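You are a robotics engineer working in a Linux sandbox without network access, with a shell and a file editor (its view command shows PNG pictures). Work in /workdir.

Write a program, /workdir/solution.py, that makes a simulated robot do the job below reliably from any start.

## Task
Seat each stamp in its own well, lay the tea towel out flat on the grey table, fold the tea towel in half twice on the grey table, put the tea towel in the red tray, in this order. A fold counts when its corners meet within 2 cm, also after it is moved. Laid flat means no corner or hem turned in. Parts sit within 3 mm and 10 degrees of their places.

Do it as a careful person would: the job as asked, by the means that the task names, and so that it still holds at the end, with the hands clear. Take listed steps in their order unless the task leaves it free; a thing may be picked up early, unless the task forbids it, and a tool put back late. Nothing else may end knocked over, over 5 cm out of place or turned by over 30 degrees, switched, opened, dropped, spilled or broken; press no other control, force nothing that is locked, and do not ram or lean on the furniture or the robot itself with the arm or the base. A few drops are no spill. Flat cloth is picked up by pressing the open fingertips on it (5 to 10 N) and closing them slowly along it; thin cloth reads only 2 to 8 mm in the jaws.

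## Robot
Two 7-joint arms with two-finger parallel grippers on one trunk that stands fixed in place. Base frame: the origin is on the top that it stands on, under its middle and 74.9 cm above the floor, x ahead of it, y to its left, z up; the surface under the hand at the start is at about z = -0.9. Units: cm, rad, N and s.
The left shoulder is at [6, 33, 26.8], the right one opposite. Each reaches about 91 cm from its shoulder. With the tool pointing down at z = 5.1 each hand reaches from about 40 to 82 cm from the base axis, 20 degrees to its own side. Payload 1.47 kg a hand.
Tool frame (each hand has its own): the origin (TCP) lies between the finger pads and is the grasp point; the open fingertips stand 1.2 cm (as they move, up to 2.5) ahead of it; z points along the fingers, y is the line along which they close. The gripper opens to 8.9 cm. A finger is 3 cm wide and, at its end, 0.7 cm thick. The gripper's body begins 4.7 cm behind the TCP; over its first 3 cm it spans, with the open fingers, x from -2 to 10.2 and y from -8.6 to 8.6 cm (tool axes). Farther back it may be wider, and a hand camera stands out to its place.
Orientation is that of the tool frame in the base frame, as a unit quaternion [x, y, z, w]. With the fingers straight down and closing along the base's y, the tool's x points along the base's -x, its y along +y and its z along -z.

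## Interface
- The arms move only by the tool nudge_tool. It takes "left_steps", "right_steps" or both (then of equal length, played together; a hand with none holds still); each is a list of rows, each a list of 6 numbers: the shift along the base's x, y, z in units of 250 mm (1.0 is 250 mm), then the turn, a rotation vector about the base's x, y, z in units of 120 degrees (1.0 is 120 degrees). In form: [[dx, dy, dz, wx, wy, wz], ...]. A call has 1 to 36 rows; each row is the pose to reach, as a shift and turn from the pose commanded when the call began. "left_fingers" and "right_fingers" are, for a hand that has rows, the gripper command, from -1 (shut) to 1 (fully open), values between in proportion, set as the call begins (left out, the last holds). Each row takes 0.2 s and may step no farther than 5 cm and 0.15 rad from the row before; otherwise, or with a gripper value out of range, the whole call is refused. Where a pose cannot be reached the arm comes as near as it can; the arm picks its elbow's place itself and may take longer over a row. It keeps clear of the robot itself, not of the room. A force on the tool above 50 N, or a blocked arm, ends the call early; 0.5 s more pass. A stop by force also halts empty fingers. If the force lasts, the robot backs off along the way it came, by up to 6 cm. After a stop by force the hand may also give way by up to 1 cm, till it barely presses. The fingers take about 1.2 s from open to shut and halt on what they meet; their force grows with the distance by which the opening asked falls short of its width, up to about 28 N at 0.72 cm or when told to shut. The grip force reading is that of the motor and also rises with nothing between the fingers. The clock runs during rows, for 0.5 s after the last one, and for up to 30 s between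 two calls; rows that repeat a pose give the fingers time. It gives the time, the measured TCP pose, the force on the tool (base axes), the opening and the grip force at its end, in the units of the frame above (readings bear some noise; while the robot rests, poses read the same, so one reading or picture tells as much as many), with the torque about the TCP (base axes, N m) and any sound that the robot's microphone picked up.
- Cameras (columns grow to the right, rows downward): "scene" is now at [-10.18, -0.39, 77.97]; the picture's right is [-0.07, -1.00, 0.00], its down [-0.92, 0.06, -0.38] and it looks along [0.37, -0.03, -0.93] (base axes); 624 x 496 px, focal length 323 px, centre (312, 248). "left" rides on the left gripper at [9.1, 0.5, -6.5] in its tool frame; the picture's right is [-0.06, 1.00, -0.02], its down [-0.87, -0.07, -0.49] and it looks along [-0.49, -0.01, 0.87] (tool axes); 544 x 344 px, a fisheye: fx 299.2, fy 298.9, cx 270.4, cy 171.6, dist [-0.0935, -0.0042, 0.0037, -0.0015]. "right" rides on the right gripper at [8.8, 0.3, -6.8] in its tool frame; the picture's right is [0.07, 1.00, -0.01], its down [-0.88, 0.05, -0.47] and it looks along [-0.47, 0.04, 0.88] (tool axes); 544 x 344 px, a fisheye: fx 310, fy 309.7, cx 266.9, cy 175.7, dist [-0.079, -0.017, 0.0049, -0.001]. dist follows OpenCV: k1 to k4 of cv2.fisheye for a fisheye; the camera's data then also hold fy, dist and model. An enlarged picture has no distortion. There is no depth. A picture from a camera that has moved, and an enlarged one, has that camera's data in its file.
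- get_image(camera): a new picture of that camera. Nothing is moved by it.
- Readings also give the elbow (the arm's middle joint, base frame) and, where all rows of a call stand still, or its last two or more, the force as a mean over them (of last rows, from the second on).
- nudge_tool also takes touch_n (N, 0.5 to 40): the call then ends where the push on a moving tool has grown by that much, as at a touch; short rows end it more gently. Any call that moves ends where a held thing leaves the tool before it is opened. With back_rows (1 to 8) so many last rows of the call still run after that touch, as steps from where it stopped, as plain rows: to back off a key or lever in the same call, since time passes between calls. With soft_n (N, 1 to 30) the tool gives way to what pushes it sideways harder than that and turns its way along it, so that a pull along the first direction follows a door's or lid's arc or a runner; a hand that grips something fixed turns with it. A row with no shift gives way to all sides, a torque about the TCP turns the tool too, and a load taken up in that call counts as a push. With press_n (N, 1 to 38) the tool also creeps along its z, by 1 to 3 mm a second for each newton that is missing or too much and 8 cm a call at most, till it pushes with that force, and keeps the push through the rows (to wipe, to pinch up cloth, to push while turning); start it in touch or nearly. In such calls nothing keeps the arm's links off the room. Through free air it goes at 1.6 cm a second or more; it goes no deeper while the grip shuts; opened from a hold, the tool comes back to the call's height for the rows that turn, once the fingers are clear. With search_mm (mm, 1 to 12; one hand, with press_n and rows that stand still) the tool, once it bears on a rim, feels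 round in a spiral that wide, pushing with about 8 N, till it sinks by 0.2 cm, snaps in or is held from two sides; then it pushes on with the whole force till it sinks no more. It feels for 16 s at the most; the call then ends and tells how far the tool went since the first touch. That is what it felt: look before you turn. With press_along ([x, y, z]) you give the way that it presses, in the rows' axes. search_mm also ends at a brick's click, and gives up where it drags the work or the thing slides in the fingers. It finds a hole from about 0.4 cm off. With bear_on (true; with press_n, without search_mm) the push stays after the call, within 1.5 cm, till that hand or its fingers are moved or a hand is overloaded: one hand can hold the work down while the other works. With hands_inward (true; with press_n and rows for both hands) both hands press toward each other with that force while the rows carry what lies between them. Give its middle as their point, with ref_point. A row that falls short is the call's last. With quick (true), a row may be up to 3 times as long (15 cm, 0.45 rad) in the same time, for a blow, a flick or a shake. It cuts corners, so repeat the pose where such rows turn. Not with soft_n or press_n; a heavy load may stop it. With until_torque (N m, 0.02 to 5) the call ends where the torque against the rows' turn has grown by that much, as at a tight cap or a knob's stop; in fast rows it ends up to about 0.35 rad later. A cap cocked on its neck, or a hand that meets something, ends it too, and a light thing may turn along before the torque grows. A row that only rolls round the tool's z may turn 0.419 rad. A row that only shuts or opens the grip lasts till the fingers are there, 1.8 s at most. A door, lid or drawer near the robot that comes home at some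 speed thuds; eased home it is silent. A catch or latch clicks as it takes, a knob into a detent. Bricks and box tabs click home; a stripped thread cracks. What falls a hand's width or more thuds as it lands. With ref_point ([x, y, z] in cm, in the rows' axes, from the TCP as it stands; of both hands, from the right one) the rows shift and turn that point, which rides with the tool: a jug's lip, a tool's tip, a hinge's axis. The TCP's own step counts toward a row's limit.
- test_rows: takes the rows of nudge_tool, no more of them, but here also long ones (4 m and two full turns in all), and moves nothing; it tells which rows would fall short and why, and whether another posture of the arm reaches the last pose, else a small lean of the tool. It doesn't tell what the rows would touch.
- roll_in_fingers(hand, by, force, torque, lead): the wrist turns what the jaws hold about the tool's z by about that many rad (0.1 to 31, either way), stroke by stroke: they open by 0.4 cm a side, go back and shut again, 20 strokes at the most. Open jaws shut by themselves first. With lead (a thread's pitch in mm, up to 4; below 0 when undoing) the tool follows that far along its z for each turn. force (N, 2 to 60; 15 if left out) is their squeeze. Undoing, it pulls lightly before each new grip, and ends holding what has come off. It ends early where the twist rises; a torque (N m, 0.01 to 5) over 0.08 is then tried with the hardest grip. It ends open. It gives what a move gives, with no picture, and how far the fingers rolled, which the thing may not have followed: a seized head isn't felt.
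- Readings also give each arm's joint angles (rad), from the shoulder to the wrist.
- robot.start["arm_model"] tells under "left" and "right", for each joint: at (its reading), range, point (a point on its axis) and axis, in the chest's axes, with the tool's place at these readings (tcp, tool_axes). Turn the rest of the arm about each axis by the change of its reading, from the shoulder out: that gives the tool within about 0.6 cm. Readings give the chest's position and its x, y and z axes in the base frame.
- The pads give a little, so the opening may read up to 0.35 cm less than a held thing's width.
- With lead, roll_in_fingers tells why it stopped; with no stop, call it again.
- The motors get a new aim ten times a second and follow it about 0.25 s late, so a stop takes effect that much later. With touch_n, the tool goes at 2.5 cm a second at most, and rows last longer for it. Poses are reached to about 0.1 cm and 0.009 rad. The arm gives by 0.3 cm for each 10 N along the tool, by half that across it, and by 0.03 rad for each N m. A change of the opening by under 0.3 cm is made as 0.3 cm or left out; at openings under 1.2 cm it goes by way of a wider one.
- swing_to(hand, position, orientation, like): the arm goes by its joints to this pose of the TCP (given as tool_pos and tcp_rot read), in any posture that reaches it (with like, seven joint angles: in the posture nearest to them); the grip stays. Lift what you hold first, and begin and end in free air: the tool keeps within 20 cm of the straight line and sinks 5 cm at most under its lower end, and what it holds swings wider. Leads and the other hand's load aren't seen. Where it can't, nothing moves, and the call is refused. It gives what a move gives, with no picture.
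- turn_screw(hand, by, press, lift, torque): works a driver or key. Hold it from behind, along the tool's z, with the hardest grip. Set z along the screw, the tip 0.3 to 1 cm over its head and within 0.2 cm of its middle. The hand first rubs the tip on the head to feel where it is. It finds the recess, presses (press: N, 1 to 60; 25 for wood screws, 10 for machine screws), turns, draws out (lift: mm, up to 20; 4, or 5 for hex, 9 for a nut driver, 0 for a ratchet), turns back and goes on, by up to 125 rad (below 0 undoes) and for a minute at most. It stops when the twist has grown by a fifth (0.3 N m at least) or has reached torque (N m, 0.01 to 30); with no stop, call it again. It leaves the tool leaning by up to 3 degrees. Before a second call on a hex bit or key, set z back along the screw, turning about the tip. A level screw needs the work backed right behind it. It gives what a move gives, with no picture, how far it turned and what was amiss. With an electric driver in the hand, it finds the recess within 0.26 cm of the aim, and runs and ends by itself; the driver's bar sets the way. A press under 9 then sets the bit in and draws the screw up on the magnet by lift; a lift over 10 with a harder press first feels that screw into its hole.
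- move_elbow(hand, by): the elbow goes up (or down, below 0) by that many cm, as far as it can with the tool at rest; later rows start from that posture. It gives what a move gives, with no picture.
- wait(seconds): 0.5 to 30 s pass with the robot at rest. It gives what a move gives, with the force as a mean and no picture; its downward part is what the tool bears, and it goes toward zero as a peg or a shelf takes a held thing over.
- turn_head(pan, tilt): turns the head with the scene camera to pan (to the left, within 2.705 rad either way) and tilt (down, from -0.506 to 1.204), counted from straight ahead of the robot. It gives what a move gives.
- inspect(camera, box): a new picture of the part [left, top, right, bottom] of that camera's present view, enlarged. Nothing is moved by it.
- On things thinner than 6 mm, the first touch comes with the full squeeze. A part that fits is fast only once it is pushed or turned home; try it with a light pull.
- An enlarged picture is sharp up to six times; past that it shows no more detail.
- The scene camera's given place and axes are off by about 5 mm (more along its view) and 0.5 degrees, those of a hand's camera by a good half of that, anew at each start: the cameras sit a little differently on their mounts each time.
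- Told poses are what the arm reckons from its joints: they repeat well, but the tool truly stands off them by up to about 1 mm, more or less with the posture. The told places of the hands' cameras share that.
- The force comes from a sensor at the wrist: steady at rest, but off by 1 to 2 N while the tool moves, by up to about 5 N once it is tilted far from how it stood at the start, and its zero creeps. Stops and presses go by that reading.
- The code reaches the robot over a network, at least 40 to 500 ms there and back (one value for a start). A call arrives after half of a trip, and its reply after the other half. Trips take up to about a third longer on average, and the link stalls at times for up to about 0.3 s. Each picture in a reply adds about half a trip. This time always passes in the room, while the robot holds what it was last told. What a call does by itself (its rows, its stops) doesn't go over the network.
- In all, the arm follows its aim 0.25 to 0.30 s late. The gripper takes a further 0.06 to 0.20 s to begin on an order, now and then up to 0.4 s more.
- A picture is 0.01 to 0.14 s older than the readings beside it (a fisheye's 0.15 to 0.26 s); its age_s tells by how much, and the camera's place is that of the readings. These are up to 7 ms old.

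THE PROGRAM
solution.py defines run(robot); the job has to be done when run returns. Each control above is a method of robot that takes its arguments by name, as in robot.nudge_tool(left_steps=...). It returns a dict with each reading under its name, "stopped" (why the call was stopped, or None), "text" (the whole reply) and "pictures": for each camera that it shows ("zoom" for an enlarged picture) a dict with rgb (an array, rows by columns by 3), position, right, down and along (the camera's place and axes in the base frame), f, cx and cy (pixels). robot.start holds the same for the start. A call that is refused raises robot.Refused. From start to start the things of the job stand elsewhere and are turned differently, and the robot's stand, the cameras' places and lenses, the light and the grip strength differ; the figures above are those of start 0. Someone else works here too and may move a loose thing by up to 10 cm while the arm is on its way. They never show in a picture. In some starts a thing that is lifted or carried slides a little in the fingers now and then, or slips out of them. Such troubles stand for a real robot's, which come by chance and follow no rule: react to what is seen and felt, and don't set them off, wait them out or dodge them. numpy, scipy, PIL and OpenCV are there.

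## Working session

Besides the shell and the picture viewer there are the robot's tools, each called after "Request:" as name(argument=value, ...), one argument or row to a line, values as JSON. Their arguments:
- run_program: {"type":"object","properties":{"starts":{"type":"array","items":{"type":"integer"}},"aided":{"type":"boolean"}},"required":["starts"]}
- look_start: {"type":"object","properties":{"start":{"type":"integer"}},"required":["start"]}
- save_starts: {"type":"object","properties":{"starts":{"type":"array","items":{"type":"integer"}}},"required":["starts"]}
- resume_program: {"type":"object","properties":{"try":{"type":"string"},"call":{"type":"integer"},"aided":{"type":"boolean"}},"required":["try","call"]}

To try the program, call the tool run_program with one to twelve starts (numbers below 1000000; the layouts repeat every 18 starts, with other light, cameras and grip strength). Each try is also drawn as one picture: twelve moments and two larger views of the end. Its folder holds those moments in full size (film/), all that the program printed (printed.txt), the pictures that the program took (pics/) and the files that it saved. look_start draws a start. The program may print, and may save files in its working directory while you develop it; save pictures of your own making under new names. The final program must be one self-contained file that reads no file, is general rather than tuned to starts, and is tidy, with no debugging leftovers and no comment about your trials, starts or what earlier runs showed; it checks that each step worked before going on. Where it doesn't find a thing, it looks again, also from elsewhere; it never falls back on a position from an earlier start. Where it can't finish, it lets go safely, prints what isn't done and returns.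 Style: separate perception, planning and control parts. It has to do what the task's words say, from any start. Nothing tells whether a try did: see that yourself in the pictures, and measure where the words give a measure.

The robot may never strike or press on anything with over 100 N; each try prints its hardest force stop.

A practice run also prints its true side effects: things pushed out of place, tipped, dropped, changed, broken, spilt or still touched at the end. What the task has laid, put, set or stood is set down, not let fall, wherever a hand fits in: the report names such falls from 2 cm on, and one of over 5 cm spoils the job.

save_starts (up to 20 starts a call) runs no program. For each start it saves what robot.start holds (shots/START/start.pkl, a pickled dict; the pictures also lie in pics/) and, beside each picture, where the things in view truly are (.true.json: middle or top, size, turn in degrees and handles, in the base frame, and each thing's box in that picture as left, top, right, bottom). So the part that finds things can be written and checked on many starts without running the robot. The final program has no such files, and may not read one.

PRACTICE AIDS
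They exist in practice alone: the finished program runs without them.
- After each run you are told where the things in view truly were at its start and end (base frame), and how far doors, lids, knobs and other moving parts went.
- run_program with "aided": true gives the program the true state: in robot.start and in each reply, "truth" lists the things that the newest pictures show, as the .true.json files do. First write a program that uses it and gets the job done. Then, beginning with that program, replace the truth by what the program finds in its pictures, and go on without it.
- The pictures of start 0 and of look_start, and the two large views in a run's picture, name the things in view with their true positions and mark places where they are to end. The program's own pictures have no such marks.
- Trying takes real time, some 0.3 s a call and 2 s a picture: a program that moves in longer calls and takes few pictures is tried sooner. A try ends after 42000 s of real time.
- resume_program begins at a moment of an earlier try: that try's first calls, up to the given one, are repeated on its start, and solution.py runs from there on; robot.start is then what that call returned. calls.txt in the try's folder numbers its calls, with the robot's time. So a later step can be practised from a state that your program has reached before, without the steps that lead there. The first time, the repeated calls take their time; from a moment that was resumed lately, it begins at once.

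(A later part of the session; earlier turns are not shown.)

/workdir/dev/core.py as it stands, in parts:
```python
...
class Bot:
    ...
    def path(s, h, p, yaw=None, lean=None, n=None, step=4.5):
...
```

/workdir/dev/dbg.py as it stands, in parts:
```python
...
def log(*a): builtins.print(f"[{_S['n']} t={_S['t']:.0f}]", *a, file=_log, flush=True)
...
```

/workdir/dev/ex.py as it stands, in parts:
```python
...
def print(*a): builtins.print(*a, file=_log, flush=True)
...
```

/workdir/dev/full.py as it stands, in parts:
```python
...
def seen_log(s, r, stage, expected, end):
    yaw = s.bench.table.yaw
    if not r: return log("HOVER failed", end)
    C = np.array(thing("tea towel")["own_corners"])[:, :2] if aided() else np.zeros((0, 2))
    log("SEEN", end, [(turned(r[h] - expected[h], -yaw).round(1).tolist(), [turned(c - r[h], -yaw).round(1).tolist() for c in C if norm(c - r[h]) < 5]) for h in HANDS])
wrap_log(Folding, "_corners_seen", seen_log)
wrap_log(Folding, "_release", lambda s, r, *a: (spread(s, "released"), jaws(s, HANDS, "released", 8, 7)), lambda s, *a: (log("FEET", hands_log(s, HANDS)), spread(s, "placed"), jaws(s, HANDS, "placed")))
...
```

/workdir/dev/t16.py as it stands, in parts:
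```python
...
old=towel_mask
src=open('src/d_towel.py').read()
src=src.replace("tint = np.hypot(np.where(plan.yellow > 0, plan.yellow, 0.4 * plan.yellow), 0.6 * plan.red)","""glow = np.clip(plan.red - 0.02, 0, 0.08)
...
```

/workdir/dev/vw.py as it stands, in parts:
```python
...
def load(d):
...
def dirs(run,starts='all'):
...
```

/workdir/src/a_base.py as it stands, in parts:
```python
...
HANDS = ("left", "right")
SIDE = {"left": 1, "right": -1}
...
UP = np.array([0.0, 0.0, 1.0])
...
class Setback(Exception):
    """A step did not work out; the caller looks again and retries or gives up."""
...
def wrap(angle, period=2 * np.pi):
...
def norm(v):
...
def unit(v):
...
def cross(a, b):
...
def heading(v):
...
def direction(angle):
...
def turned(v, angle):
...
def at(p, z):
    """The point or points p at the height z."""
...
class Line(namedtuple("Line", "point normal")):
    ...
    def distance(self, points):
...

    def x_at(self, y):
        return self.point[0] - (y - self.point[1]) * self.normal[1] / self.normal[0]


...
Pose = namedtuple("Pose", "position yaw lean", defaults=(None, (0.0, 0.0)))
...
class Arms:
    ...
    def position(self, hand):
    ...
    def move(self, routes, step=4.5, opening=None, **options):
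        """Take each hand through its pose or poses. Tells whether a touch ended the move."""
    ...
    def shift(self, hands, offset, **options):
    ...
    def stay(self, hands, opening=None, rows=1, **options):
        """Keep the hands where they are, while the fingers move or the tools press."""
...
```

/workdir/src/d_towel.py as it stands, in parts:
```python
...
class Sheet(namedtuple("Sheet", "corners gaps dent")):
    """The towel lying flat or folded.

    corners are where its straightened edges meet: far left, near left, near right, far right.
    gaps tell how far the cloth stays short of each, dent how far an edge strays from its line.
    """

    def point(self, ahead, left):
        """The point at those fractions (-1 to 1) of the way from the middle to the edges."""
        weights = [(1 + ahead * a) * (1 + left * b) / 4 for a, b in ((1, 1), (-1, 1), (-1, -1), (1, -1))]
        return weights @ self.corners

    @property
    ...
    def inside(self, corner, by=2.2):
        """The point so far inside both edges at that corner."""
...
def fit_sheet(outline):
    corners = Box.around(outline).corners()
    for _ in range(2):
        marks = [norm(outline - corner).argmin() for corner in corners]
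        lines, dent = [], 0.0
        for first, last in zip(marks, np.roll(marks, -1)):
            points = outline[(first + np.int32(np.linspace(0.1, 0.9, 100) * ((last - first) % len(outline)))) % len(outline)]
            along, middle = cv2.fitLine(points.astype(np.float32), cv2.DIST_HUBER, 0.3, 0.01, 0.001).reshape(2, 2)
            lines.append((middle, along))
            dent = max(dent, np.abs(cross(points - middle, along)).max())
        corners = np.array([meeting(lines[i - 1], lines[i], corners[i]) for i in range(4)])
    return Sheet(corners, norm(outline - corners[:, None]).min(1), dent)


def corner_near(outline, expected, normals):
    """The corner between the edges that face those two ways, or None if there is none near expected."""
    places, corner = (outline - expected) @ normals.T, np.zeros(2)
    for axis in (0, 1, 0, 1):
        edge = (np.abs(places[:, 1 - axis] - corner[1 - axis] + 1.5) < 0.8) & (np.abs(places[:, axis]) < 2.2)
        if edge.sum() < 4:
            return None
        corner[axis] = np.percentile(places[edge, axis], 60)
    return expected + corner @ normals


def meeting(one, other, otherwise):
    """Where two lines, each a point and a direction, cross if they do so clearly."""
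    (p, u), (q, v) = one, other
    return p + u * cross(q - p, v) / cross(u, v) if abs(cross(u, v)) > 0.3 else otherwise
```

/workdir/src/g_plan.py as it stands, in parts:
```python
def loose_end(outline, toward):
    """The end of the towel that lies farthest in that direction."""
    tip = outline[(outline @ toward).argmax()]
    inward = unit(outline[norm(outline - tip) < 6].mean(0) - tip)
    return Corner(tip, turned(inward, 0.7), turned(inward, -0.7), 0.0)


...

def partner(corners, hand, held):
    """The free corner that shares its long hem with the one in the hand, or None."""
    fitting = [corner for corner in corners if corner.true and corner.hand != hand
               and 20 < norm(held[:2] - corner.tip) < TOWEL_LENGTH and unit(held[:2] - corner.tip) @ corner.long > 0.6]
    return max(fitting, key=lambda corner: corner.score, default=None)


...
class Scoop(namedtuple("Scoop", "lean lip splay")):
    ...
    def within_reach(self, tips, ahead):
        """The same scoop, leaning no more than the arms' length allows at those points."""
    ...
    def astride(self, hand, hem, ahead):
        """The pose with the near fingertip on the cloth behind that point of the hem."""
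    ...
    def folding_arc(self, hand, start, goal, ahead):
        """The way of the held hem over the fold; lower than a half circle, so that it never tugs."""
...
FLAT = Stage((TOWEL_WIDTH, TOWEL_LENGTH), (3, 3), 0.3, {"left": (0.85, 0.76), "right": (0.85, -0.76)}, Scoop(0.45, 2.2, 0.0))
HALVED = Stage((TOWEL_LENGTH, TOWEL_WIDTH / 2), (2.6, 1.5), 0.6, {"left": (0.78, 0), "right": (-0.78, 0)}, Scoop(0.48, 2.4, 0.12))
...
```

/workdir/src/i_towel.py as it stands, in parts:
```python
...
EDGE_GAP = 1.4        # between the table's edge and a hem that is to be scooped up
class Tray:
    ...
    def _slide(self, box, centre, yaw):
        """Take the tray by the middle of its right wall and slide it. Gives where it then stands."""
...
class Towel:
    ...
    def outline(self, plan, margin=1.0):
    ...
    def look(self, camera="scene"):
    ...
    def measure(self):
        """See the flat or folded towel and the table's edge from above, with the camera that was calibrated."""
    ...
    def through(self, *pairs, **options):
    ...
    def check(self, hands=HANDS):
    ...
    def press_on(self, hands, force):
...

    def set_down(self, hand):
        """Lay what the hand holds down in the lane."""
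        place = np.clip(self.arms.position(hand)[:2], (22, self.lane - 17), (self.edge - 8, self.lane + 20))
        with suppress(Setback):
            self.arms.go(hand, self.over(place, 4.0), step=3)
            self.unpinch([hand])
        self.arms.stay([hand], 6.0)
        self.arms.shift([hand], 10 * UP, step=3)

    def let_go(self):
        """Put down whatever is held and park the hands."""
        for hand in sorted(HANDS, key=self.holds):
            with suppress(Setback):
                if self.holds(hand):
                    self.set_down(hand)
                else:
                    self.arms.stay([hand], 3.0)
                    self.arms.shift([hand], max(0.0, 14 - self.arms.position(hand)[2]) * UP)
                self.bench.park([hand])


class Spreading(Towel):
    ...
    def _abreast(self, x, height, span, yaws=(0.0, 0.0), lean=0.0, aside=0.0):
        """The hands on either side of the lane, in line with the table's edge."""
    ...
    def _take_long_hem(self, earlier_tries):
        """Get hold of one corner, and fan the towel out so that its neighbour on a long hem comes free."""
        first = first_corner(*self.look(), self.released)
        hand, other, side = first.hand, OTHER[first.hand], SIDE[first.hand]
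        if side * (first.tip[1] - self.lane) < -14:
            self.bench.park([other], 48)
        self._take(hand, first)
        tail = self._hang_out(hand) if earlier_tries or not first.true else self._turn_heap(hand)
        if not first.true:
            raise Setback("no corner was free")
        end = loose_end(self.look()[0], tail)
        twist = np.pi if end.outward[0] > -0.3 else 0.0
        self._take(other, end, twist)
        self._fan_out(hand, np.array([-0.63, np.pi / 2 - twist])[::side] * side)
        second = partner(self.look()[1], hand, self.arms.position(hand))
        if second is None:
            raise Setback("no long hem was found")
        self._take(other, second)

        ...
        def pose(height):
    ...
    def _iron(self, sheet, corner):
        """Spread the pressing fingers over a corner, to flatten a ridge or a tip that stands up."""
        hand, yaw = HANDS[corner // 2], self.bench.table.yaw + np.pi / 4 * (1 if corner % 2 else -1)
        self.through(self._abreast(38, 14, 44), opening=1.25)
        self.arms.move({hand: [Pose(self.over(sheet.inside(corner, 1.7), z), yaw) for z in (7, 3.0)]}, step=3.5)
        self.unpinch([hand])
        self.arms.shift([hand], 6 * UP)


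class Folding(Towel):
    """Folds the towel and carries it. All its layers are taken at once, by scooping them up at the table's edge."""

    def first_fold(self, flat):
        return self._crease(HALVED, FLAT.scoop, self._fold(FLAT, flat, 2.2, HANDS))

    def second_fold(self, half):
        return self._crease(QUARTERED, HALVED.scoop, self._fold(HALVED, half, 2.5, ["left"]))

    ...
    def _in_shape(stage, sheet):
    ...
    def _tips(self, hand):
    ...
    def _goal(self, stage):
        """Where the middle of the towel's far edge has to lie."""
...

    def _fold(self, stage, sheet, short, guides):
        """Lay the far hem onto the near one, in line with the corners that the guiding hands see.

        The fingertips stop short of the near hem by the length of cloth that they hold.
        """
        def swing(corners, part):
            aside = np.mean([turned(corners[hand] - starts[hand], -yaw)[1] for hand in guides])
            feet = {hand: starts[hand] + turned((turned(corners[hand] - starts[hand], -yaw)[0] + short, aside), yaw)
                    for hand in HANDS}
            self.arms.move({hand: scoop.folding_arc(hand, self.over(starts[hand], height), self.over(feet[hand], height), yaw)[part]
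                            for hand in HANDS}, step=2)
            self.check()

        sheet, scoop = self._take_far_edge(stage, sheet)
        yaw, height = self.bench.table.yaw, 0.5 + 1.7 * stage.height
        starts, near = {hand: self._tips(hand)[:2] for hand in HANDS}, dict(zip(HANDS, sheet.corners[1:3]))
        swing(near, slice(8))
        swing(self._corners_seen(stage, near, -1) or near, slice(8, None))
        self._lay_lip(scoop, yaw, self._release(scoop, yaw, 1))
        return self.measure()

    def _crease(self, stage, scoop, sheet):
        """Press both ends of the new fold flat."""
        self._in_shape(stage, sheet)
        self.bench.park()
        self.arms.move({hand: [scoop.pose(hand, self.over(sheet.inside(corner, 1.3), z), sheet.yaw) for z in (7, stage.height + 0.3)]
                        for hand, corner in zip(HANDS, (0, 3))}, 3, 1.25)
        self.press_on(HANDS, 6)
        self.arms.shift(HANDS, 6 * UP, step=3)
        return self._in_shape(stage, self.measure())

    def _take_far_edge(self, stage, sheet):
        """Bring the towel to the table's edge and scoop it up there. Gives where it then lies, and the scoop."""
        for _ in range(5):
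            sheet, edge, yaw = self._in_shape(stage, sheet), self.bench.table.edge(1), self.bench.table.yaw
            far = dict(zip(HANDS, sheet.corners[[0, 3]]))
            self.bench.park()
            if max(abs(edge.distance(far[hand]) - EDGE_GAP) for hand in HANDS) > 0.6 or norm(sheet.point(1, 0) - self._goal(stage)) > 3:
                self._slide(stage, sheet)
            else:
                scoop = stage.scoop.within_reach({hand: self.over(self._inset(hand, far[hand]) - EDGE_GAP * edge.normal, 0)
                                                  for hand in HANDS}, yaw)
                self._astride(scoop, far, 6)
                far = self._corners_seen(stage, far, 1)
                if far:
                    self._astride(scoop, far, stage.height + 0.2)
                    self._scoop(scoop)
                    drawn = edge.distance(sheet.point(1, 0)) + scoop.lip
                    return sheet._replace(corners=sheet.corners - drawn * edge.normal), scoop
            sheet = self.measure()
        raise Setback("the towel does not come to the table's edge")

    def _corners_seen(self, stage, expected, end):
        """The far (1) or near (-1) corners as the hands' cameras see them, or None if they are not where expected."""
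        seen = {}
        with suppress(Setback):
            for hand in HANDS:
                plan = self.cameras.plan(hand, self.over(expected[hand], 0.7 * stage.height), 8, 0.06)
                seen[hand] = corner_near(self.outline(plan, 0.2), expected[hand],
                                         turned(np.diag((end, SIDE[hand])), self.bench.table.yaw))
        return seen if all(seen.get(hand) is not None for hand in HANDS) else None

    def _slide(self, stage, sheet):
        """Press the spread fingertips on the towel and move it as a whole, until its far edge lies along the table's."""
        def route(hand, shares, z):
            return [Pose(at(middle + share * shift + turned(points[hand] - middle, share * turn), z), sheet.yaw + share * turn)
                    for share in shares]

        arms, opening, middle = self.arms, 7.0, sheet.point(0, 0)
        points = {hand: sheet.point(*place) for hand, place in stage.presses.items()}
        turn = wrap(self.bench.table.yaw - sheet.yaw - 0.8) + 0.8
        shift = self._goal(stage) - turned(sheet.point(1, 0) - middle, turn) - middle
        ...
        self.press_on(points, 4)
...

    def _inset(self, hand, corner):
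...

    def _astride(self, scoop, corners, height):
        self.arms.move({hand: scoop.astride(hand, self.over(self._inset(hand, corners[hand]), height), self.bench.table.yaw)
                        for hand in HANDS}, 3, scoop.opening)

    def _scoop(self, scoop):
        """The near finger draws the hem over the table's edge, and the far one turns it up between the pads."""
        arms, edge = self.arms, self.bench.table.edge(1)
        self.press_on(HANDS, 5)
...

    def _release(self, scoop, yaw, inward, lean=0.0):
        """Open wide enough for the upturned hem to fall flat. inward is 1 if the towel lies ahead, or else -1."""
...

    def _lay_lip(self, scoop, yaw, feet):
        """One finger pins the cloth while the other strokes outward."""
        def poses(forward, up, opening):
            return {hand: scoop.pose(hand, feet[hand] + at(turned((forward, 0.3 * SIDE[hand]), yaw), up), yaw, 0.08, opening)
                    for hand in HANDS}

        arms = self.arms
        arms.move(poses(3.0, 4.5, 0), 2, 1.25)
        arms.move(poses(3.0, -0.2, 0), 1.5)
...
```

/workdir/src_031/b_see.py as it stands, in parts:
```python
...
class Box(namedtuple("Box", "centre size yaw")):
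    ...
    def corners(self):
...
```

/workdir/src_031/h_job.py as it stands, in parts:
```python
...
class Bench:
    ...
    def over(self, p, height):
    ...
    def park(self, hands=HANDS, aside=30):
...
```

View /workdir/out/m.png

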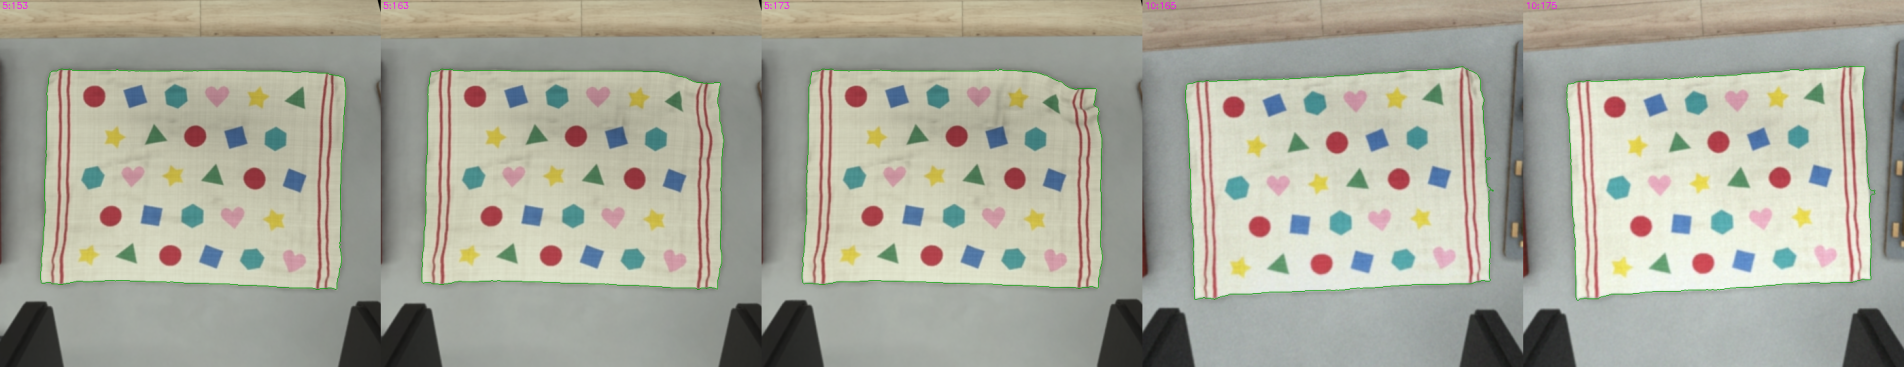

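```bash
cd /workdir && cp -r src src_037 && python3 - <<'EOF'
def sub(f,*pairs):
    s=open(f).read()
    for a,b in zip(pairs[::2],pairs[1::2]):
        assert s.count(a)==1,(s.count(a),a)
        s=s.replace(a,b)
    open(f,'w').write(s)
open('dev/ed.py','w').write('''def sub(f,*pairs):
    s=open(f).read()
    for a,b in zip(pairs[::2],pairs[1::2]):
        assert s.count(a)==1,(s.count(a),a)
        s=s.replace(a,b)
    open(f,'w').write(s)
def between(f,a,b,new):
    s=open(f).read(); assert s.count(a)==1,(s.count(a),a)
    i=s.index(a); j=s.index(b,i+1) if b else len(s)
    open(f,'w').write(s[:i]+new+s[j:])
''')
import sys; sys.path.insert(0,'dev')
from ed import *
sub('src/d_towel.py',
"dent how far an edge strays from its line.","dent how far an edge stays behind its line.",
"dent = max(dent, np.abs(cross(points - middle, along)).max())",
"dent = max(dent, cross(along * np.sign(along @ (points[-1] - points[0])), points - middle).max())",
'''def loose_end(outline, toward):
    """The end of the towel that lies farthest in that direction."""
    tip = outline[(outline @ toward).argmax()]
''','''def loose_end(outline, toward, likely=()):
    """Of the likely corners, or else of the whole outline, the end that lies farthest in that direction."""
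    tip = max([corner.tip for corner in likely] or outline, key=lambda point: point @ toward)
''')
between('src/d_towel.py','''    places, corner = (outline - expected) @ normals.T''','def meeting','''    places = (outline - expected) @ normals.T
    corner = max(places[norm(places) < 4.5], key=np.sum, default=np.zeros(2))
    for axis in (0, 1, 0, 1):
        edge = (np.abs(places[:, 1 - axis] - corner[1 - axis] + 1.5) < 0.8) & (np.abs(places[:, axis] - corner[axis]) < 2.2)
        if edge.sum() < 4:
            return None
        corner[axis] = np.percentile(places[edge, axis], 60)
    return expected + corner @ normals if norm(corner) < 4 else None


''')
sub('src/d_towel.py',"default=np.zeros(2))\n","default=np.zeros(2)).copy()\n")
f='src/i_towel.py'
sub(f,
"""                    self.arms.stay([hand], 3.0)
""","""                    self.arms.stay([hand], max(3.0, self.arms.opening(hand)))
""",
"""        end = loose_end(self.look()[0], tail)
""","""        outline, corners = self.look()
        end = loose_end(outline, tail, [corner for corner in corners if corner.true and corner.hand == hand
                                        and unit(corner.tip - self.arms.position(hand)[:2]) @ corner.outward > 0.6
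                                        and norm(self.over(corner.tip, 0) - self.arms.position(hand)) > 28])
""",
"""    def set_down(self, hand):
""",'''    def sweep(self, hands, outward):
        """One finger pins the cloth while the other, as they open, strokes it in that direction."""
        self.press_on(hands, 4)
        for opening in (2.85, 4.45, 6.05):
            self.arms.shift(hands, 0.8 * outward, step=0.4, opening=opening, press_n=4)
        self.arms.shift(hands, 7 * UP, step=2)

    def set_down(self, hand):
''')
between(f,'        """Spread the pressing fingers over a corner','class Folding','''        """Flatten a ridge or a tip that stands up at a corner."""
        hand, outward = HANDS[corner // 2], unit(sheet.corners[corner] - sheet.inside(corner))
        self.through(self._abreast(38, 14, 44), opening=1.25)
        self.arms.move({hand: [Pose(self.over(sheet.inside(corner, 1.9), z), wrap(heading(outward) + np.pi / 2, np.pi))
                               for z in (7, 3.0)]}, step=3.5)
        self.sweep([hand], at(outward, 0))


''')
sub(f,"self._fold(FLAT, flat, 2.2, HANDS)","self._fold(FLAT, flat, 0.2, HANDS)",
"self._fold(HALVED, half, 2.5, [\"left\"])","self._fold(HALVED, half, 1.4, [\"left\"])")
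between(f,'    def _fold(self, stage','    def _crease','''    def _fold(self, stage, sheet, spare, guides):
        """Lay the far hem onto the near one, in line with the corners that the guiding hands see.

        The fingertips stop short of the near hem by the length of cloth that they hold, and by spare for its bend.
        """
        def swing(part):
            ways = {hand: turned(self._inset(hand, near[hand]) - starts[hand], -yaw) for hand in HANDS}
            aside = np.mean([ways[hand][1] for hand in guides])
            feet = {hand: starts[hand] + turned((ways[hand][0] + held[hand] + spare, aside), yaw) for hand in HANDS}
            self.arms.move({hand: scoop.folding_arc(hand, self.over(starts[hand], height), self.over(feet[hand], height), yaw)[part]
                            for hand in HANDS}, step=2)
            self.check()

        scoop, held, near = self._take_far_edge(stage, sheet)
        yaw, height = self.bench.table.yaw, 0.5 + 1.7 * stage.height
        starts = {hand: self._tips(hand)[:2] for hand in HANDS}
        swing(slice(8))
        near.update(self._corners_seen(stage, near, -1))
        swing(slice(8, None))
        self._lay_lip(scoop, yaw, self._release(scoop, yaw, 1))
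        return self.measure()

''')
between(f,'    def _take_far_edge','    def _slide(self, stage','''    def _take_far_edge(self, stage, sheet):
        """Bring the towel to the table's edge and scoop it up there.

        Gives the scoop and, for each hand, how much cloth it holds and where the near corner on its side lies.
        """
        for _ in range(5):
            sheet, edge, yaw = self._in_shape(stage, sheet), self.bench.table.edge(1), self.bench.table.yaw
            far = dict(zip(HANDS, sheet.corners[[0, 3]]))
            self.bench.park()
            if max(abs(edge.distance(far[hand]) - EDGE_GAP) for hand in HANDS) > 0.6 or norm(sheet.point(1, 0) - self._goal(stage)) > 3:
                self._slide(stage, sheet)
            else:
                scoop = stage.scoop.within_reach({hand: self.over(edge.foot(self._inset(hand, far[hand])), 0) for hand in HANDS}, yaw)
                self._astride(scoop, far, 6)
                far = self._corners_seen(stage, far, 1)
                if len(far) == len(HANDS):
                    behind = {hand: np.clip(edge.distance(far[hand]) - EDGE_GAP, -1.0, 1.3) for hand in HANDS}
                    scoop = scoop._replace(lip=scoop.lip + max(behind.values()))
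                    self._astride(scoop, far, 5)
                    self._astride(scoop, far, stage.height + 0.2)
                    self._scoop(scoop)
                    near = sheet.corners[1:3] - (EDGE_GAP + scoop.lip) * edge.normal
                    return scoop, {hand: scoop.lip - behind[hand] for hand in HANDS}, dict(zip(HANDS, near))
            sheet = self.measure()
        raise Setback("the towel does not come to the table's edge")

    def _corners_seen(self, stage, expected, end):
        """Those of the far (1) or near (-1) corners that the hands' cameras find near where they are expected."""
        seen = {}
        for hand in HANDS:
            with suppress(Setback):
                plan = self.cameras.plan(hand, self.over(expected[hand], 0.7 * stage.height), 9, 0.06)
                seen[hand] = corner_near(self.outline(plan, 0.2), expected[hand],
                                         turned(np.diag((end, SIDE[hand])), self.bench.table.yaw))
        return {hand: corner for hand, corner in seen.items() if corner is not None}

''')
between(f,'    def _astride','    def _scoop','''    def _astride(self, scoop, corners, height):
        table = self.bench.table
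        hems = {hand: self.over(table.edge(1).foot(self._inset(hand, corners[hand]), EDGE_GAP), height) for hand in HANDS}
        self.arms.move({hand: scoop.astride(hand, hems[hand], table.yaw) for hand in HANDS}, 3, scoop.opening)

''')
between(f,'    def _lay_lip',None,'''    def _lay_lip(self, scoop, yaw, feet):
        """Stroke the hem that the fingers held at those points flat."""
        lean = 0.08
        for up, step in ((4.5, 2), (-0.2, 1.5)):
            self.arms.move({hand: scoop.pose(hand, feet[hand] + at(turned((3.0, 0.3 * SIDE[hand]), yaw), up), yaw, lean)
                            for hand in HANDS}, step, 1.25)
        self.sweep(HANDS, at(-direction(yaw), lean))
''')
sub('src/a_base.py',"    def x_at(self, y):",'''    def foot(self, point, distance=0.0):
        """The nearest point that lies at that distance from the line."""
        return point + (distance - self.distance(point)) * self.normal

    def x_at(self, y):''')
sub('dev/full.py',"for h in HANDS])\nwrap_log(Folding, \"_corners_seen\"","for h in r])\nwrap_log(Folding, \"_corners_seen\"","    if not r: return log(\"HOVER failed\", end)","    if len(r) < 2: log(\"HOVER failed\", end, list(r))")
EOF
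cat src/c_stamps.py; PAT='PICK\|SEAT\|SETB\|STOP\|DONE' sh dev/sl.sh 31 9
```

```text
# ======================================================================================
# Perception: stamps and wells
# ======================================================================================

class Shape:
    """The outline of a well of the usual size, about the axis of its stamp's knob."""

    def __init__(self, name, polygon, symmetry, colour):
        self.name, self.period, self.colour = name, 2 * np.pi / symmetry, np.array(colour)
        self.perimeter = norm(polygon - np.roll(polygon, 1, 0)).sum()
        self.area = abs(cross(polygon, np.roll(polygon, 1, 0)).sum()) / 2
        inside = cv2.fillPoly(np.zeros((801, 801), np.uint8), [np.int32(polygon[:, ::-1] * 1600 + 6400)], 1, shift=4)
        field = ndi.distance_transform_edt(1 - inside) - ndi.distance_transform_edt(inside) + inside
        self._field = ndi.gaussian_filter(field / 100, 1.5)

    def distance(self, points):
        """How far the points lie outside the outline."""
        return ndi.map_coordinates(self._field, np.moveaxis(points * 100 + 400, -1, 0), order=1, mode="nearest")


def regular(radii):
    return direction(np.arange(len(radii)) * 2 * np.pi / len(radii)) * np.array(radii)[:, None]


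HALF_HEART = np.array([[1.94, 0], [0.11, 1.65], [-0.71, 1.96], [-1.43, 1.66], [-1.77, 0.97], [-1.59, 0.37], [-1.24, 0]])
SHAPES = (
    Shape("round", regular([1.8] * 48), 48, (0.36, 0.8)),
    Shape("triangle", regular([2.32] * 3), 3, (0.15, -0.33)),
    Shape("star", regular([2.11, 1.17] * 5), 5, (0.72, 0.1)),
    Shape("heart", np.vstack([HALF_HEART, HALF_HEART[-2:0:-1] * (1, -1)]), 1, (0.07, 0.35)),
    Shape("hexagon", regular([2.024] * 6), 6, (-0.27, -0.48)),
    Shape("square", regular([2.213] * 4), 4, (-0.46, -0.24)),
)
WOOD = np.array([0.46, 0.22])
OTHER_COLOURS = [WOOD, (0.62, 0.36), (0.26, 0.2), (0.0, 0.0)]
PLAY = 0.07           # a stamp's outline lies this far inside that of its well
BASE_HEIGHT = 1.25    # from a stamp's foot to its coloured face
KNOB_HEIGHT = 2.55    # from there to its top
WELL_DEPTH = 0.72

Sighting = namedtuple("Sighting", "camera points")


class Face(namedtuple("Face", "centre yaw lean scale support")):
    """Where a well's mouth or a stamp's coloured face is, and the share of its outline that was seen."""

    @property
    def axes(self):
        return tool_axes(self.yaw, self.lean) * (1, -1, -1)

    @property
    def up(self):
        return self.axes[:, 2]

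    def meet(self, camera, points):
        """Where the lines of sight through the points meet the face's plane."""
        sight, up = points - camera, self.up
        return camera + sight * ((self.centre - camera) @ up / (sight @ up))[..., None]

    def misses(self, shape, sighting, play):
        own = (self.meet(*sighting) - self.centre) @ self.axes[:, :2]
        return (shape.distance(own / self.scale) + play) * self.scale


def match_face(shape, sighting, scale, play, reach):
    """A first guess at the level face whose outline passes through most of the points."""
    points = sighting.points[::1 + len(sighting.points) // 90]
    middle = np.array(cv2.minEnclosingCircle(points[:, :2].astype(np.float32))[0])
    ticks = np.arange(-reach, reach + 0.01, 0.1)
    centres = middle + np.stack(np.meshgrid(ticks, ticks), -1).reshape(-1, 2)
    yaws = np.arange(0, shape.period, 0.09)
    misses = np.array([shape.distance(turned(points[:, :2] - centres[:, None], -yaw) / scale) + play for yaw in yaws])
    scores = (np.exp(-(misses / 0.1) ** 2) - 0.5 * (misses > 0.2)).sum(-1)
    i, j = np.unravel_index(scores.argmax(), scores.shape)
    return Face(at(centres[j], points[0, 2]), yaws[i], np.zeros(2), scale, 0.0)


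def fit_face(shape, sightings, guess, play, height=0.001, lean=0.001, scale=0.001):
    """Refine a guess on outlines seen from one or more places; the last three are its uncertainties."""
    def face(v):
        return Face(guess.centre + v[:3], guess.yaw + v[3], guess.lean + v[4:6], guess.scale + v[6], 0.0)

    def misses(v):
        return np.concatenate([face(v).misses(shape, sighting, play) for sighting in sightings])

    def residuals(v, tolerance):
        m = misses(v)
        return np.r_[m / np.hypot(1, m / tolerance) / 0.06, v / (9, 9, height, 0.3, lean, lean, scale)]

    values = np.zeros(7)
    for tolerance in (0.12, 0.04):
        values = least_squares(residuals, values, args=(tolerance,), method="lm", max_nfev=400, xtol=1e-5).x
    seen = (np.abs(misses(values)) < 0.035).sum() * 0.05 / len(sightings)
    return face(values)._replace(support=seen / shape.perimeter / guess.scale)


def find_holder(plan, allowed):
    """The outline of the wooden holder, or None."""
    warm = allowed & plan.seen & (plan.yellow > 0.15) & (plan.red > 0.09) & (plan.red < 0.37)
    wood = largest(plan.opened(plan.closed(warm, 0.3), 0.3))
    wood = largest(plan.opened(ndi.binary_fill_holes(plan.closed(wood, 1.6)), 3.5))
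    return Box.around(plan.xy[wood]) if plan.area(wood) > 80 else None


def board_under(holder):
    """The board is nearly as grey as the table, but its cleats keep the holder at its near end."""
    return Box(holder.centre + 7.3 * direction(holder.yaw), np.array([33.0, 21.4]), holder.yaw)


def find_wells(plan, holder=None):
    """The empty wells that are in full view, by shape: in the holder's top if that is known, else level."""
    warm = plan.shown & (plan.yellow + plan.red > 0.2)
    top = ndi.maximum_filter(plan.blurred(plan.light * warm, 0.3), int(4.5 / plan.cell))
    wood = plan.grown(warm & (plan.light > 0.6 * top), -0.1)
    level = plan.blurred(plan.light * wood, 0.5) / (plan.blurred(wood, 0.5) + 1e-9)
    dark = plan.shown & (warm | ~plan.seen) & ((plan.light < 0.74 * level) | ~plan.grown(wood, 0.5))
    wells = {}
    for part in plan.parts(plan.opened(dark, 0.06), 5, 15):
        sighting = Sighting(plan.view.position, at(plan.outline(part, 0.05), plan.z))
        fits = []
        for shape in SHAPES:
            scale = np.sqrt(plan.area(part) / shape.area)
            if 0.85 < scale < 1.15:
                guess = match_face(shape, sighting, scale, plan.cell / 2, 0.2)
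                fits.append((np.abs(guess.misses(shape, sighting, plan.cell / 2)).mean(), shape, guess))
        if fits:
            _, shape, guess = min(fits, key=lambda fit: fit[0])
            if holder:
                guess = guess._replace(centre=holder.meet(sighting.camera, guess.centre), lean=holder.lean)
            well = fit_face(shape, [sighting], guess, plan.cell / 2, scale=0.1)
            if well.support > 0.7 and np.abs(well.misses(shape, sighting, plan.cell / 2)).mean() < 0.05:
                wells[shape] = well
    return wells


def colour_classes(plan):
    """For each cell the index of the nearest colour: those of the stamps first, then wood and the rest."""
    colours = [shape.colour for shape in SHAPES] + OTHER_COLOURS
    nearest = np.argmin([np.hypot(plan.yellow - yellow, plan.red - red) for yellow, red in colours], 0)
    return np.where(plan.seen, nearest, -1)


def find_stamps(plan, allowed, scale):
    """The stamps in a wide view. The towel's print has their colours, but cream around it and no knob."""
    classes = colour_classes(plan)
    wood = plan.opened(plan.seen & (plan.yellow > 0.27) & (plan.red > 0.05) & (plan.red < 0.42), 0.3)
    cream = plan.opened((plan.yellow > 0.05) & (plan.yellow < 0.22) & (np.abs(plan.red) < 0.08), 0.25)
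    likely = (plan.blurred(wood, 1.0) > 0.03) & (plan.blurred(cream & allowed, 1.0) < 0.15)
    stamps = {}
    for i, shape in enumerate(SHAPES):
        mask = plan.opened(allowed & (classes == i), 0.15)
        strength = plan.blurred(mask * unlike_wood(plan, shape) ** 2, 1.1) * likely
        place = at(plan.xy[np.unravel_index(strength.argmax(), strength.shape)], plan.z)
        sighting = sight_stamp(Plan(plan.view, place, 3.5, 0.04, plan.grey, False), shape)
        if strength.max() > 0.008 and sighting:
            face = fit_face(shape, [sighting], match_face(shape, sighting, scale, PLAY, 0.8), PLAY, lean=0.1, scale=0.03)
            if face.support > 0.2:
                stamps[shape] = face
    return stamps


def unlike_wood(plan, shape):
    return (np.dstack([plan.yellow, plan.red]) - WOOD) @ unit(shape.colour - WOOD)


def sight_stamp(plan, shape):
    """The outline of what is seen of the stamp's coloured face, or None."""
    rough = plan.opened(colour_classes(plan) == SHAPES.index(shape), 0.08)
    if plan.area(rough) < 0.6:
        return None
    purity, colours = unlike_wood(plan, shape), plan.blurred(np.dstack([plan.yellow, plan.red]), 0.015)
    own = np.median(colours[rough & (purity >= np.sort(purity[rough])[-int(1.5 / plan.cell ** 2):][0])], 0)
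    mask = plan.seen & np.any([norm(colours - gloss * own) < (0.09 + 0.11 * norm(own)) * gloss ** 2
                               for gloss in (1.0, 0.85, 0.72)], 0)
    parts = plan.parts(plan.opened(plan.closed(mask, 0.03), 0.05), 0.25)
    if not parts:
        return None
    return Sighting(plan.view.position, at(np.vstack([plan.outline(part, 0.05) for part in parts]), plan.z))


def locate_stamp(shape, sightings, scale):
    """The stamp's face, with its height and lean, from two or more sightings that agree; else None."""
    if len(sightings) < 2 or None in sightings:
        return None
    guesses = [match_face(shape, sighting, scale, PLAY, 0.6) for sighting in sightings]
    levels = [fit_face(shape, sightings, guess, PLAY, height=0.5, scale=0.01) for guess in guesses]
    level = max(levels, key=lambda fit: fit.support)
    starts = [level] + [level._replace(lean=0.2 * direction(way * np.pi / 2)) for way in range(4)]
    leant = [fit_face(shape, sightings, start, PLAY, height=0.5, lean=0.3, scale=0.01) for start in starts]
    face = max(leant, key=lambda fit: fit.support)
    if norm(face.lean) < 0.1 or face.support < 1.12 * level.support:
        face = level
    agreeing = sum(np.mean(np.abs(face.misses(shape, sighting, PLAY)) < 0.05) > 0.25 for sighting in sightings)
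    return face if agreeing > 1 else None


def sits_in_well(face, holder):
    """Within the holder's outline a stamp can be level and this low only in a well."""
    ahead, aside, height = (face.centre - holder.centre) @ holder.axes / holder.scale
    return abs(ahead) < 5 and abs(aside) < 8 and abs(height - BASE_HEIGHT + WELL_DEPTH) < 0.28 and norm(face.lean) < 0.15


def calibrate(sightings):
    """From wells seen in several views of one camera: its error on its mount, and where the wells are."""
    shapes = [shape for shape in SHAPES if sum(shape in wells for _, wells in sightings) > 1]
    marks = [(view, shapes.index(shape), view.project(well.centre))
             for view, wells in sightings for shape, well in wells.items() if shape in shapes]

    def residuals(v):
        places = v[6:].reshape(-1, 3)
        misses = [(view.corrected(v[:6]).project(places[i]) - pixel) / view.focal / 0.0015 for view, i, pixel in marks]
        return np.r_[np.ravel(misses), v[:3] / 0.25, v[3:6] / 0.005]

    start = [np.mean([wells[shape].centre for _, wells in sightings if shape in wells], 0) for shape in shapes]
    fit = least_squares(residuals, np.r_[np.zeros(6), np.ravel(start)])
    return fit.x[:6], dict(zip(shapes, fit.x[6:].reshape(-1, 3))), np.sqrt(np.mean(fit.fun ** 2))


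def holder_face(places, sightings, error):
    """The holder's top, through the mouths of its wells."""
    points = np.array(list(places.values()))
    spread = points - points.mean(0)
    slope = np.linalg.solve(spread[:, :2].T @ spread[:, :2] + np.eye(2), spread[:, :2].T @ spread[:, 2])
    scales = [well.scale * (view.corrected(error).position - places[shape])[2] / (view.position - well.centre)[2]
              for view, wells in sightings for shape, well in wells.items() if shape in places]
    return Face(points.mean(0), 0.0, slope, np.median(scales), 1.0)


== 9
[48] SETBACK the stamp has moved ['run', '_pick']
[65] PICK star [ 48.2 -24.6 1.6] 1.5
[67] SEAT True [ 0.0 -0.0 0.5]
[88] PICK round [ 41.2 -38.6 1.6] 1.5
[91] STOP stopped in row 2 (right hand): it sank and bears again, or is held from two sides
[91] SEAT True [-0.2 0.1 0.4]
[112] PICK hexagon [ 44.1 -20.3 1.3] 1.5
[114] SEAT True [ 0.0 0.0 -0.0]
[135] PICK square [ 47.8 -33.7 1.6] 1.5
[138] STOP stopped in row 2 (right hand): it sank and bears again, or is held from two sides
[138] SEAT True [0.0 0.0 0.4]
[159] PICK heart [ 51.8 -38.7 1.6] 1.5
[160] STOP stopped in row 9 (right hand): the held thing left the tool
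[160] SETBACK stopped in row 9 (right hand): the held thing left the tool ['_seat', '_carry', '_move', 'move']
[193] PICK triangle [ 41.5 -32.4 1.6 ] 1.5
[195] SEAT True [0.0 0.0 0.5]
[220] SETBACK the stamp has gone ['run', '_pick']
[248] SETBACK the stamp has gone ['run', '_pick']
[276] SETBACK the stamp has gone ['run', '_pick']
[304] SETBACK the stamp has gone ['run', '_pick']
[325] SETBACK the stamp has gone ['run', '_pick']
[342] SETBACK not seated: heart ['run', 'work', 'run']Traceback (most recent call last):
  File "<stdin>", line 20, in <module>
  File "/workdir/dev/ed.py", line 4, in sub
    assert s.count(a)==1,(s.count(a),a)
           ^^^^^^^^^^^^^
AssertionError: (0, 'def loose_end(outline, toward):\n    """The end of the towel that lies farthest in that direction."""\n    tip = outline[(outline @ toward).argmax()]\n')
```

```bash
cd /workdir && grep -n -A5 "^def loose_end" src/d_towel.py | cat -A | cut -c1-140 | head; ls -la --time-style=full-iso src src_037 | cut -c24-; diff -rq src src_037; grep -n "def sweep\|def foot\|spare" src/*.py | head
```

```text
nt  4096 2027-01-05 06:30:44.078231472 +0000 .
nt  4096 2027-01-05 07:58:51.798062202 +0000 ..
nt 14031 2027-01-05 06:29:13.718617118 +0000 a_base.py
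nt 11855 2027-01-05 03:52:40.476325669 +0000 b_see.py
nt 11868 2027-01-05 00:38:49.838317459 +0000 c_stamps.py
nt  8263 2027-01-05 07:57:50.777800687 +0000 d_towel.py
nt  3703 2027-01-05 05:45:35.729181402 +0000 f_plan.py
nt  6008 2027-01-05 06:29:13.717874038 +0000 g_plan.py
nt 11441 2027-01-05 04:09:13.869872068 +0000 h_job.py
nt 25349 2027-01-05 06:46:15.639681547 +0000 i_towel.py
nt  1761 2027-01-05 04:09:13.871221548 +0000 z_run.py



nt  4096 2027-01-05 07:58:51.802095869 +0000 .
nt  4096 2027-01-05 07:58:51.798062202 +0000 ..
nt 14031 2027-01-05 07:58:51.801938989 +0000 a_base.py
nt 11855 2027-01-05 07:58:51.802008289 +0000 b_see.py
nt 11868 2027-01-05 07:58:51.802023889 +0000 c_stamps.py
nt  8263 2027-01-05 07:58:51.802066929 +0000 d_towel.py
nt  3703 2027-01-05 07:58:51.802038819 +0000 f_plan.py
nt  6008 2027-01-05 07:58:51.802082449 +0000 g_plan.py
nt 11441 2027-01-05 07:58:51.802051489 +0000 h_job.py
nt 25349 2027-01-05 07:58:51.802108329 +0000 i_towel.py
nt  1761 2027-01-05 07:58:51.802095869 +0000 z_run.py
src/h_job.py:74:            stamps, spare = self._survey()
src/h_job.py:81:            aside = wells.get(shape, stamps[shape])._replace(centre=at(spare, self.holder.centre[2]), lean=np.zeros(2))
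src/h_job.py:124:        """Where the holder and the stamps are now, and a spare place to put one down."""
src/h_job.py:125:        stamps, spare = {}, None
src/h_job.py:127:            if spare is None:
src/h_job.py:133:                spare = free_spot(plan, plan.closed(grey, 0.3), self.bench.board.point(0.3, 0), 4.5)
src/h_job.py:137:        return stamps, spare
```

```bash
cd /workdir && python3 - <<'EOF'
import sys; sys.path.insert(0,'dev')
from ed import *
sub('src/d_towel.py',
"dent how far an edge strays from its line.","dent how far an edge stays behind its line.",
"dent = max(dent, np.abs(cross(points - middle, along)).max())",
"dent = max(dent, cross(along * np.sign(along @ (points[-1] - points[0])), points - middle).max())")
sub('src/g_plan.py','''def loose_end(outline, toward):
    """The end of the towel that lies farthest in that direction."""
    tip = outline[(outline @ toward).argmax()]
''','''def loose_end(outline, toward, likely=()):
    """Of the likely corners, or else of the whole outline, the end that lies farthest in that direction."""
    tip = max([corner.tip for corner in likely] or outline, key=lambda point: point @ toward)
''',
'''def partner(corners''','''def opposites(corners, hand, held):
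    """The free corners that may lie diagonally across from the one in the hand."""
    return [corner for corner in corners if corner.true and corner.hand == hand
            and norm(corner.tip - held[:2]) > 25 and unit(corner.tip - held[:2]) @ corner.outward > 0.6]


def partner(corners''')
between('src/d_towel.py','''    places, corner = (outline - expected) @ normals.T''','def meeting','''    places = (outline - expected) @ normals.T
    corner = max(places[norm(places) < 4.5], key=np.sum, default=np.zeros(2)).copy()
    for axis in (0, 1, 0, 1):
        edge = (np.abs(places[:, 1 - axis] - corner[1 - axis] + 1.5) < 0.8) & (np.abs(places[:, axis] - corner[axis]) < 2.2)
        if edge.sum() < 4:
            return None
        corner[axis] = np.percentile(places[edge, axis], 60)
    return expected + corner @ normals if norm(corner) < 4 else None


''')
f='src/i_towel.py'
sub(f,
"""                    self.arms.stay([hand], 3.0)
""","""                    self.arms.stay([hand], max(3.0, self.arms.opening(hand)))
""",
"""        end = loose_end(self.look()[0], tail)
""","""        outline, corners = self.look()
        end = loose_end(outline, tail, opposites(corners, hand, self.arms.position(hand)))
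""",
"""    def set_down(self, hand):
""",'''    def sweep(self, hands, outward):
        """One finger pins the cloth while the other, as they open, strokes it in that direction."""
        self.press_on(hands, 4)
        for opening in (2.85, 4.45, 6.05):
            self.arms.shift(hands, 0.8 * outward, step=0.4, opening=opening, press_n=4)
        self.arms.shift(hands, 7 * UP, step=2)

    def set_down(self, hand):
''')
between(f,'        """Spread the pressing fingers over a corner','class Folding','''        """Flatten a ridge or a tip that stands up at a corner."""
        hand, outward = HANDS[corner // 2], unit(sheet.corners[corner] - sheet.inside(corner))
        self.through(self._abreast(38, 14, 44), opening=1.25)
        self.arms.move({hand: [Pose(self.over(sheet.inside(corner, 1.9), z), wrap(heading(outward) + np.pi / 2, np.pi))
                               for z in (7, 3.0)]}, step=3.5)
        self.sweep([hand], at(outward, 0))


''')
sub(f,"self._fold(FLAT, flat, 2.2, HANDS)","self._fold(FLAT, flat, 0.2, HANDS)",
"self._fold(HALVED, half, 2.5, [\"left\"])","self._fold(HALVED, half, 1.4, [\"left\"])")
between(f,'    def _fold(self, stage','    def _crease','''    def _fold(self, stage, sheet, spare, guides):
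        """Lay the far hem onto the near one, in line with the corners that the guiding hands see.

        The fingertips stop short of the near hem by the length of cloth that they hold, and by spare for its bend.
        """
        def swing(part):
            ways = {hand: turned(self._inset(hand, near[hand]) - starts[hand], -yaw) for hand in HANDS}
            aside = np.mean([ways[hand][1] for hand in guides])
            feet = {hand: starts[hand] + turned((ways[hand][0] + held[hand] + spare, aside), yaw) for hand in HANDS}
            self.arms.move({hand: scoop.folding_arc(hand, self.over(starts[hand], height), self.over(feet[hand], height), yaw)[part]
                            for hand in HANDS}, step=2)
            self.check()

        scoop, held, near = self._take_far_edge(stage, sheet)
        yaw, height = self.bench.table.yaw, 0.5 + 1.7 * stage.height
        starts = {hand: self._tips(hand)[:2] for hand in HANDS}
        swing(slice(8))
        near.update(self._corners_seen(stage, near, -1))
        swing(slice(8, None))
        self._lay_lip(scoop, yaw, self._release(scoop, yaw, 1))
        return self.measure()

''')
between(f,'    def _take_far_edge','    def _slide(self, stage','''    def _take_far_edge(self, stage, sheet):
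        """Bring the towel to the table's edge and scoop it up there.

        Gives the scoop and, for each hand, how much cloth it holds and where the near corner on its side lies.
        """
        for _ in range(5):
            sheet, edge, yaw = self._in_shape(stage, sheet), self.bench.table.edge(1), self.bench.table.yaw
            far = dict(zip(HANDS, sheet.corners[[0, 3]]))
            self.bench.park()
            if max(abs(edge.distance(far[hand]) - EDGE_GAP) for hand in HANDS) > 0.6 or norm(sheet.point(1, 0) - self._goal(stage)) > 3:
                self._slide(stage, sheet)
            else:
                scoop = stage.scoop.within_reach({hand: self.over(edge.foot(self._inset(hand, far[hand])), 0) for hand in HANDS}, yaw)
                self._astride(scoop, far, 6)
                far = self._corners_seen(stage, far, 1)
                if len(far) == len(HANDS):
                    behind = {hand: np.clip(edge.distance(far[hand]) - EDGE_GAP, -1.0, 1.3) for hand in HANDS}
                    scoop = scoop._replace(lip=scoop.lip + max(behind.values()))
                    self._astride(scoop, far, 5)
                    self._astride(scoop, far, stage.height + 0.2)
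                    self._scoop(scoop)
                    near = sheet.corners[1:3] - (EDGE_GAP + scoop.lip) * edge.normal
                    return scoop, {hand: scoop.lip - behind[hand] for hand in HANDS}, dict(zip(HANDS, near))
            sheet = self.measure()
        raise Setback("the towel does not come to the table's edge")

    def _corners_seen(self, stage, expected, end):
        """Those of the far (1) or near (-1) corners that the hands' cameras find near where they are expected."""
        seen = {}
        for hand in HANDS:
            with suppress(Setback):
                plan = self.cameras.plan(hand, self.over(expected[hand], 0.7 * stage.height), 9, 0.06)
                seen[hand] = corner_near(self.outline(plan, 0.2), expected[hand],
                                         turned(np.diag((end, SIDE[hand])), self.bench.table.yaw))
        return {hand: corner for hand, corner in seen.items() if corner is not None}

''')
between(f,'    def _astride','    def _scoop','''    def _astride(self, scoop, corners, height):
        table = self.bench.table
        hems = {hand: self.over(table.edge(1).foot(self._inset(hand, corners[hand]), EDGE_GAP), height) for hand in HANDS}
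        self.arms.move({hand: scoop.astride(hand, hems[hand], table.yaw) for hand in HANDS}, 3, scoop.opening)

''')
between(f,'    def _lay_lip',None,'''    def _lay_lip(self, scoop, yaw, feet):
        """Stroke the hem that the fingers held at those points flat."""
        lean = 0.08
        for up, step in ((4.5, 2), (-0.2, 1.5)):
            self.arms.move({hand: scoop.pose(hand, feet[hand] + at(turned((3.0, 0.3 * SIDE[hand]), yaw), up), yaw, lean)
                            for hand in HANDS}, step, 1.25)
        self.sweep(HANDS, at(-direction(yaw), lean))
''')
sub('src/a_base.py',"    def x_at(self, y):",'''    def foot(self, point, distance=0.0):
        """The nearest point that lies at that distance from the line."""
        return point + (distance - self.distance(point)) * self.normal

    def x_at(self, y):''')
sub('dev/full.py',"for h in HANDS])\nwrap_log(Folding, \"_corners_seen\"","for h in r])\nwrap_log(Folding, \"_corners_seen\"","    if not r: return log(\"HOVER failed\", end)","    if len(r) < 2: log(\"HOVER failed\", end, list(r))")
EOF
python3 - <<'EOF'
import sys; sys.path.insert(0,'/workdir/dev')
import vw
for p in vw.load(vw.dirs(31,'9')[0]):
    if 150<p['n']<222: t=p['truth'].get('pink heart stamp'); print(p['n'],p['stack'][-4:-2],{k:v for k,v in t.items() if k not in('name','box')} if p['n'] in(154,156,166,167,168) else '')
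EOF
python3 dev/vw.py 31 9 '^(15[0-9]|16[0-9]|17[0-3]|21[5-9]|220) ' 4 400
```

```text
153 ['g', '_pick'] 
156 ['run', 'g'] {'centre': [51.8, -38.6, 2.1], 'size': [3.7, 3.5, 3.7], 'yaw': 177.0, 'tilt': 0, 'foot_top_z': [0.3, 4.0]}
166 ['_survey', '_wide_views'] {'centre': [55.9, -33.8, 0.7], 'size': [3.7, 3.5, 3.7], 'yaw': 71.0, 'tilt': 103, 'foot_top_z': [-2.3, 3.6]}
169 ['_survey', '_wide_views'] 
172 ['_survey', '_wide_views'] 
175 ['_survey', '_wide_views'] 
178 ['_survey', '_wide_views'] 
181 ['_survey', '_wide_views'] 
184 ['run', '_inspect_holder'] 
187 ['g', '_pick'] 
190 ['run', 'g'] 
201 ['_survey', '_wide_views'] 
204 ['_survey', '_wide_views'] 
207 ['_survey', '_wide_views'] 
210 ['_survey', '_wide_views'] 
213 ['run', '_inspect_holder'] 
216 ['run', '_inspect_holder'] 
220 ['g', '_pick'] 
8
```

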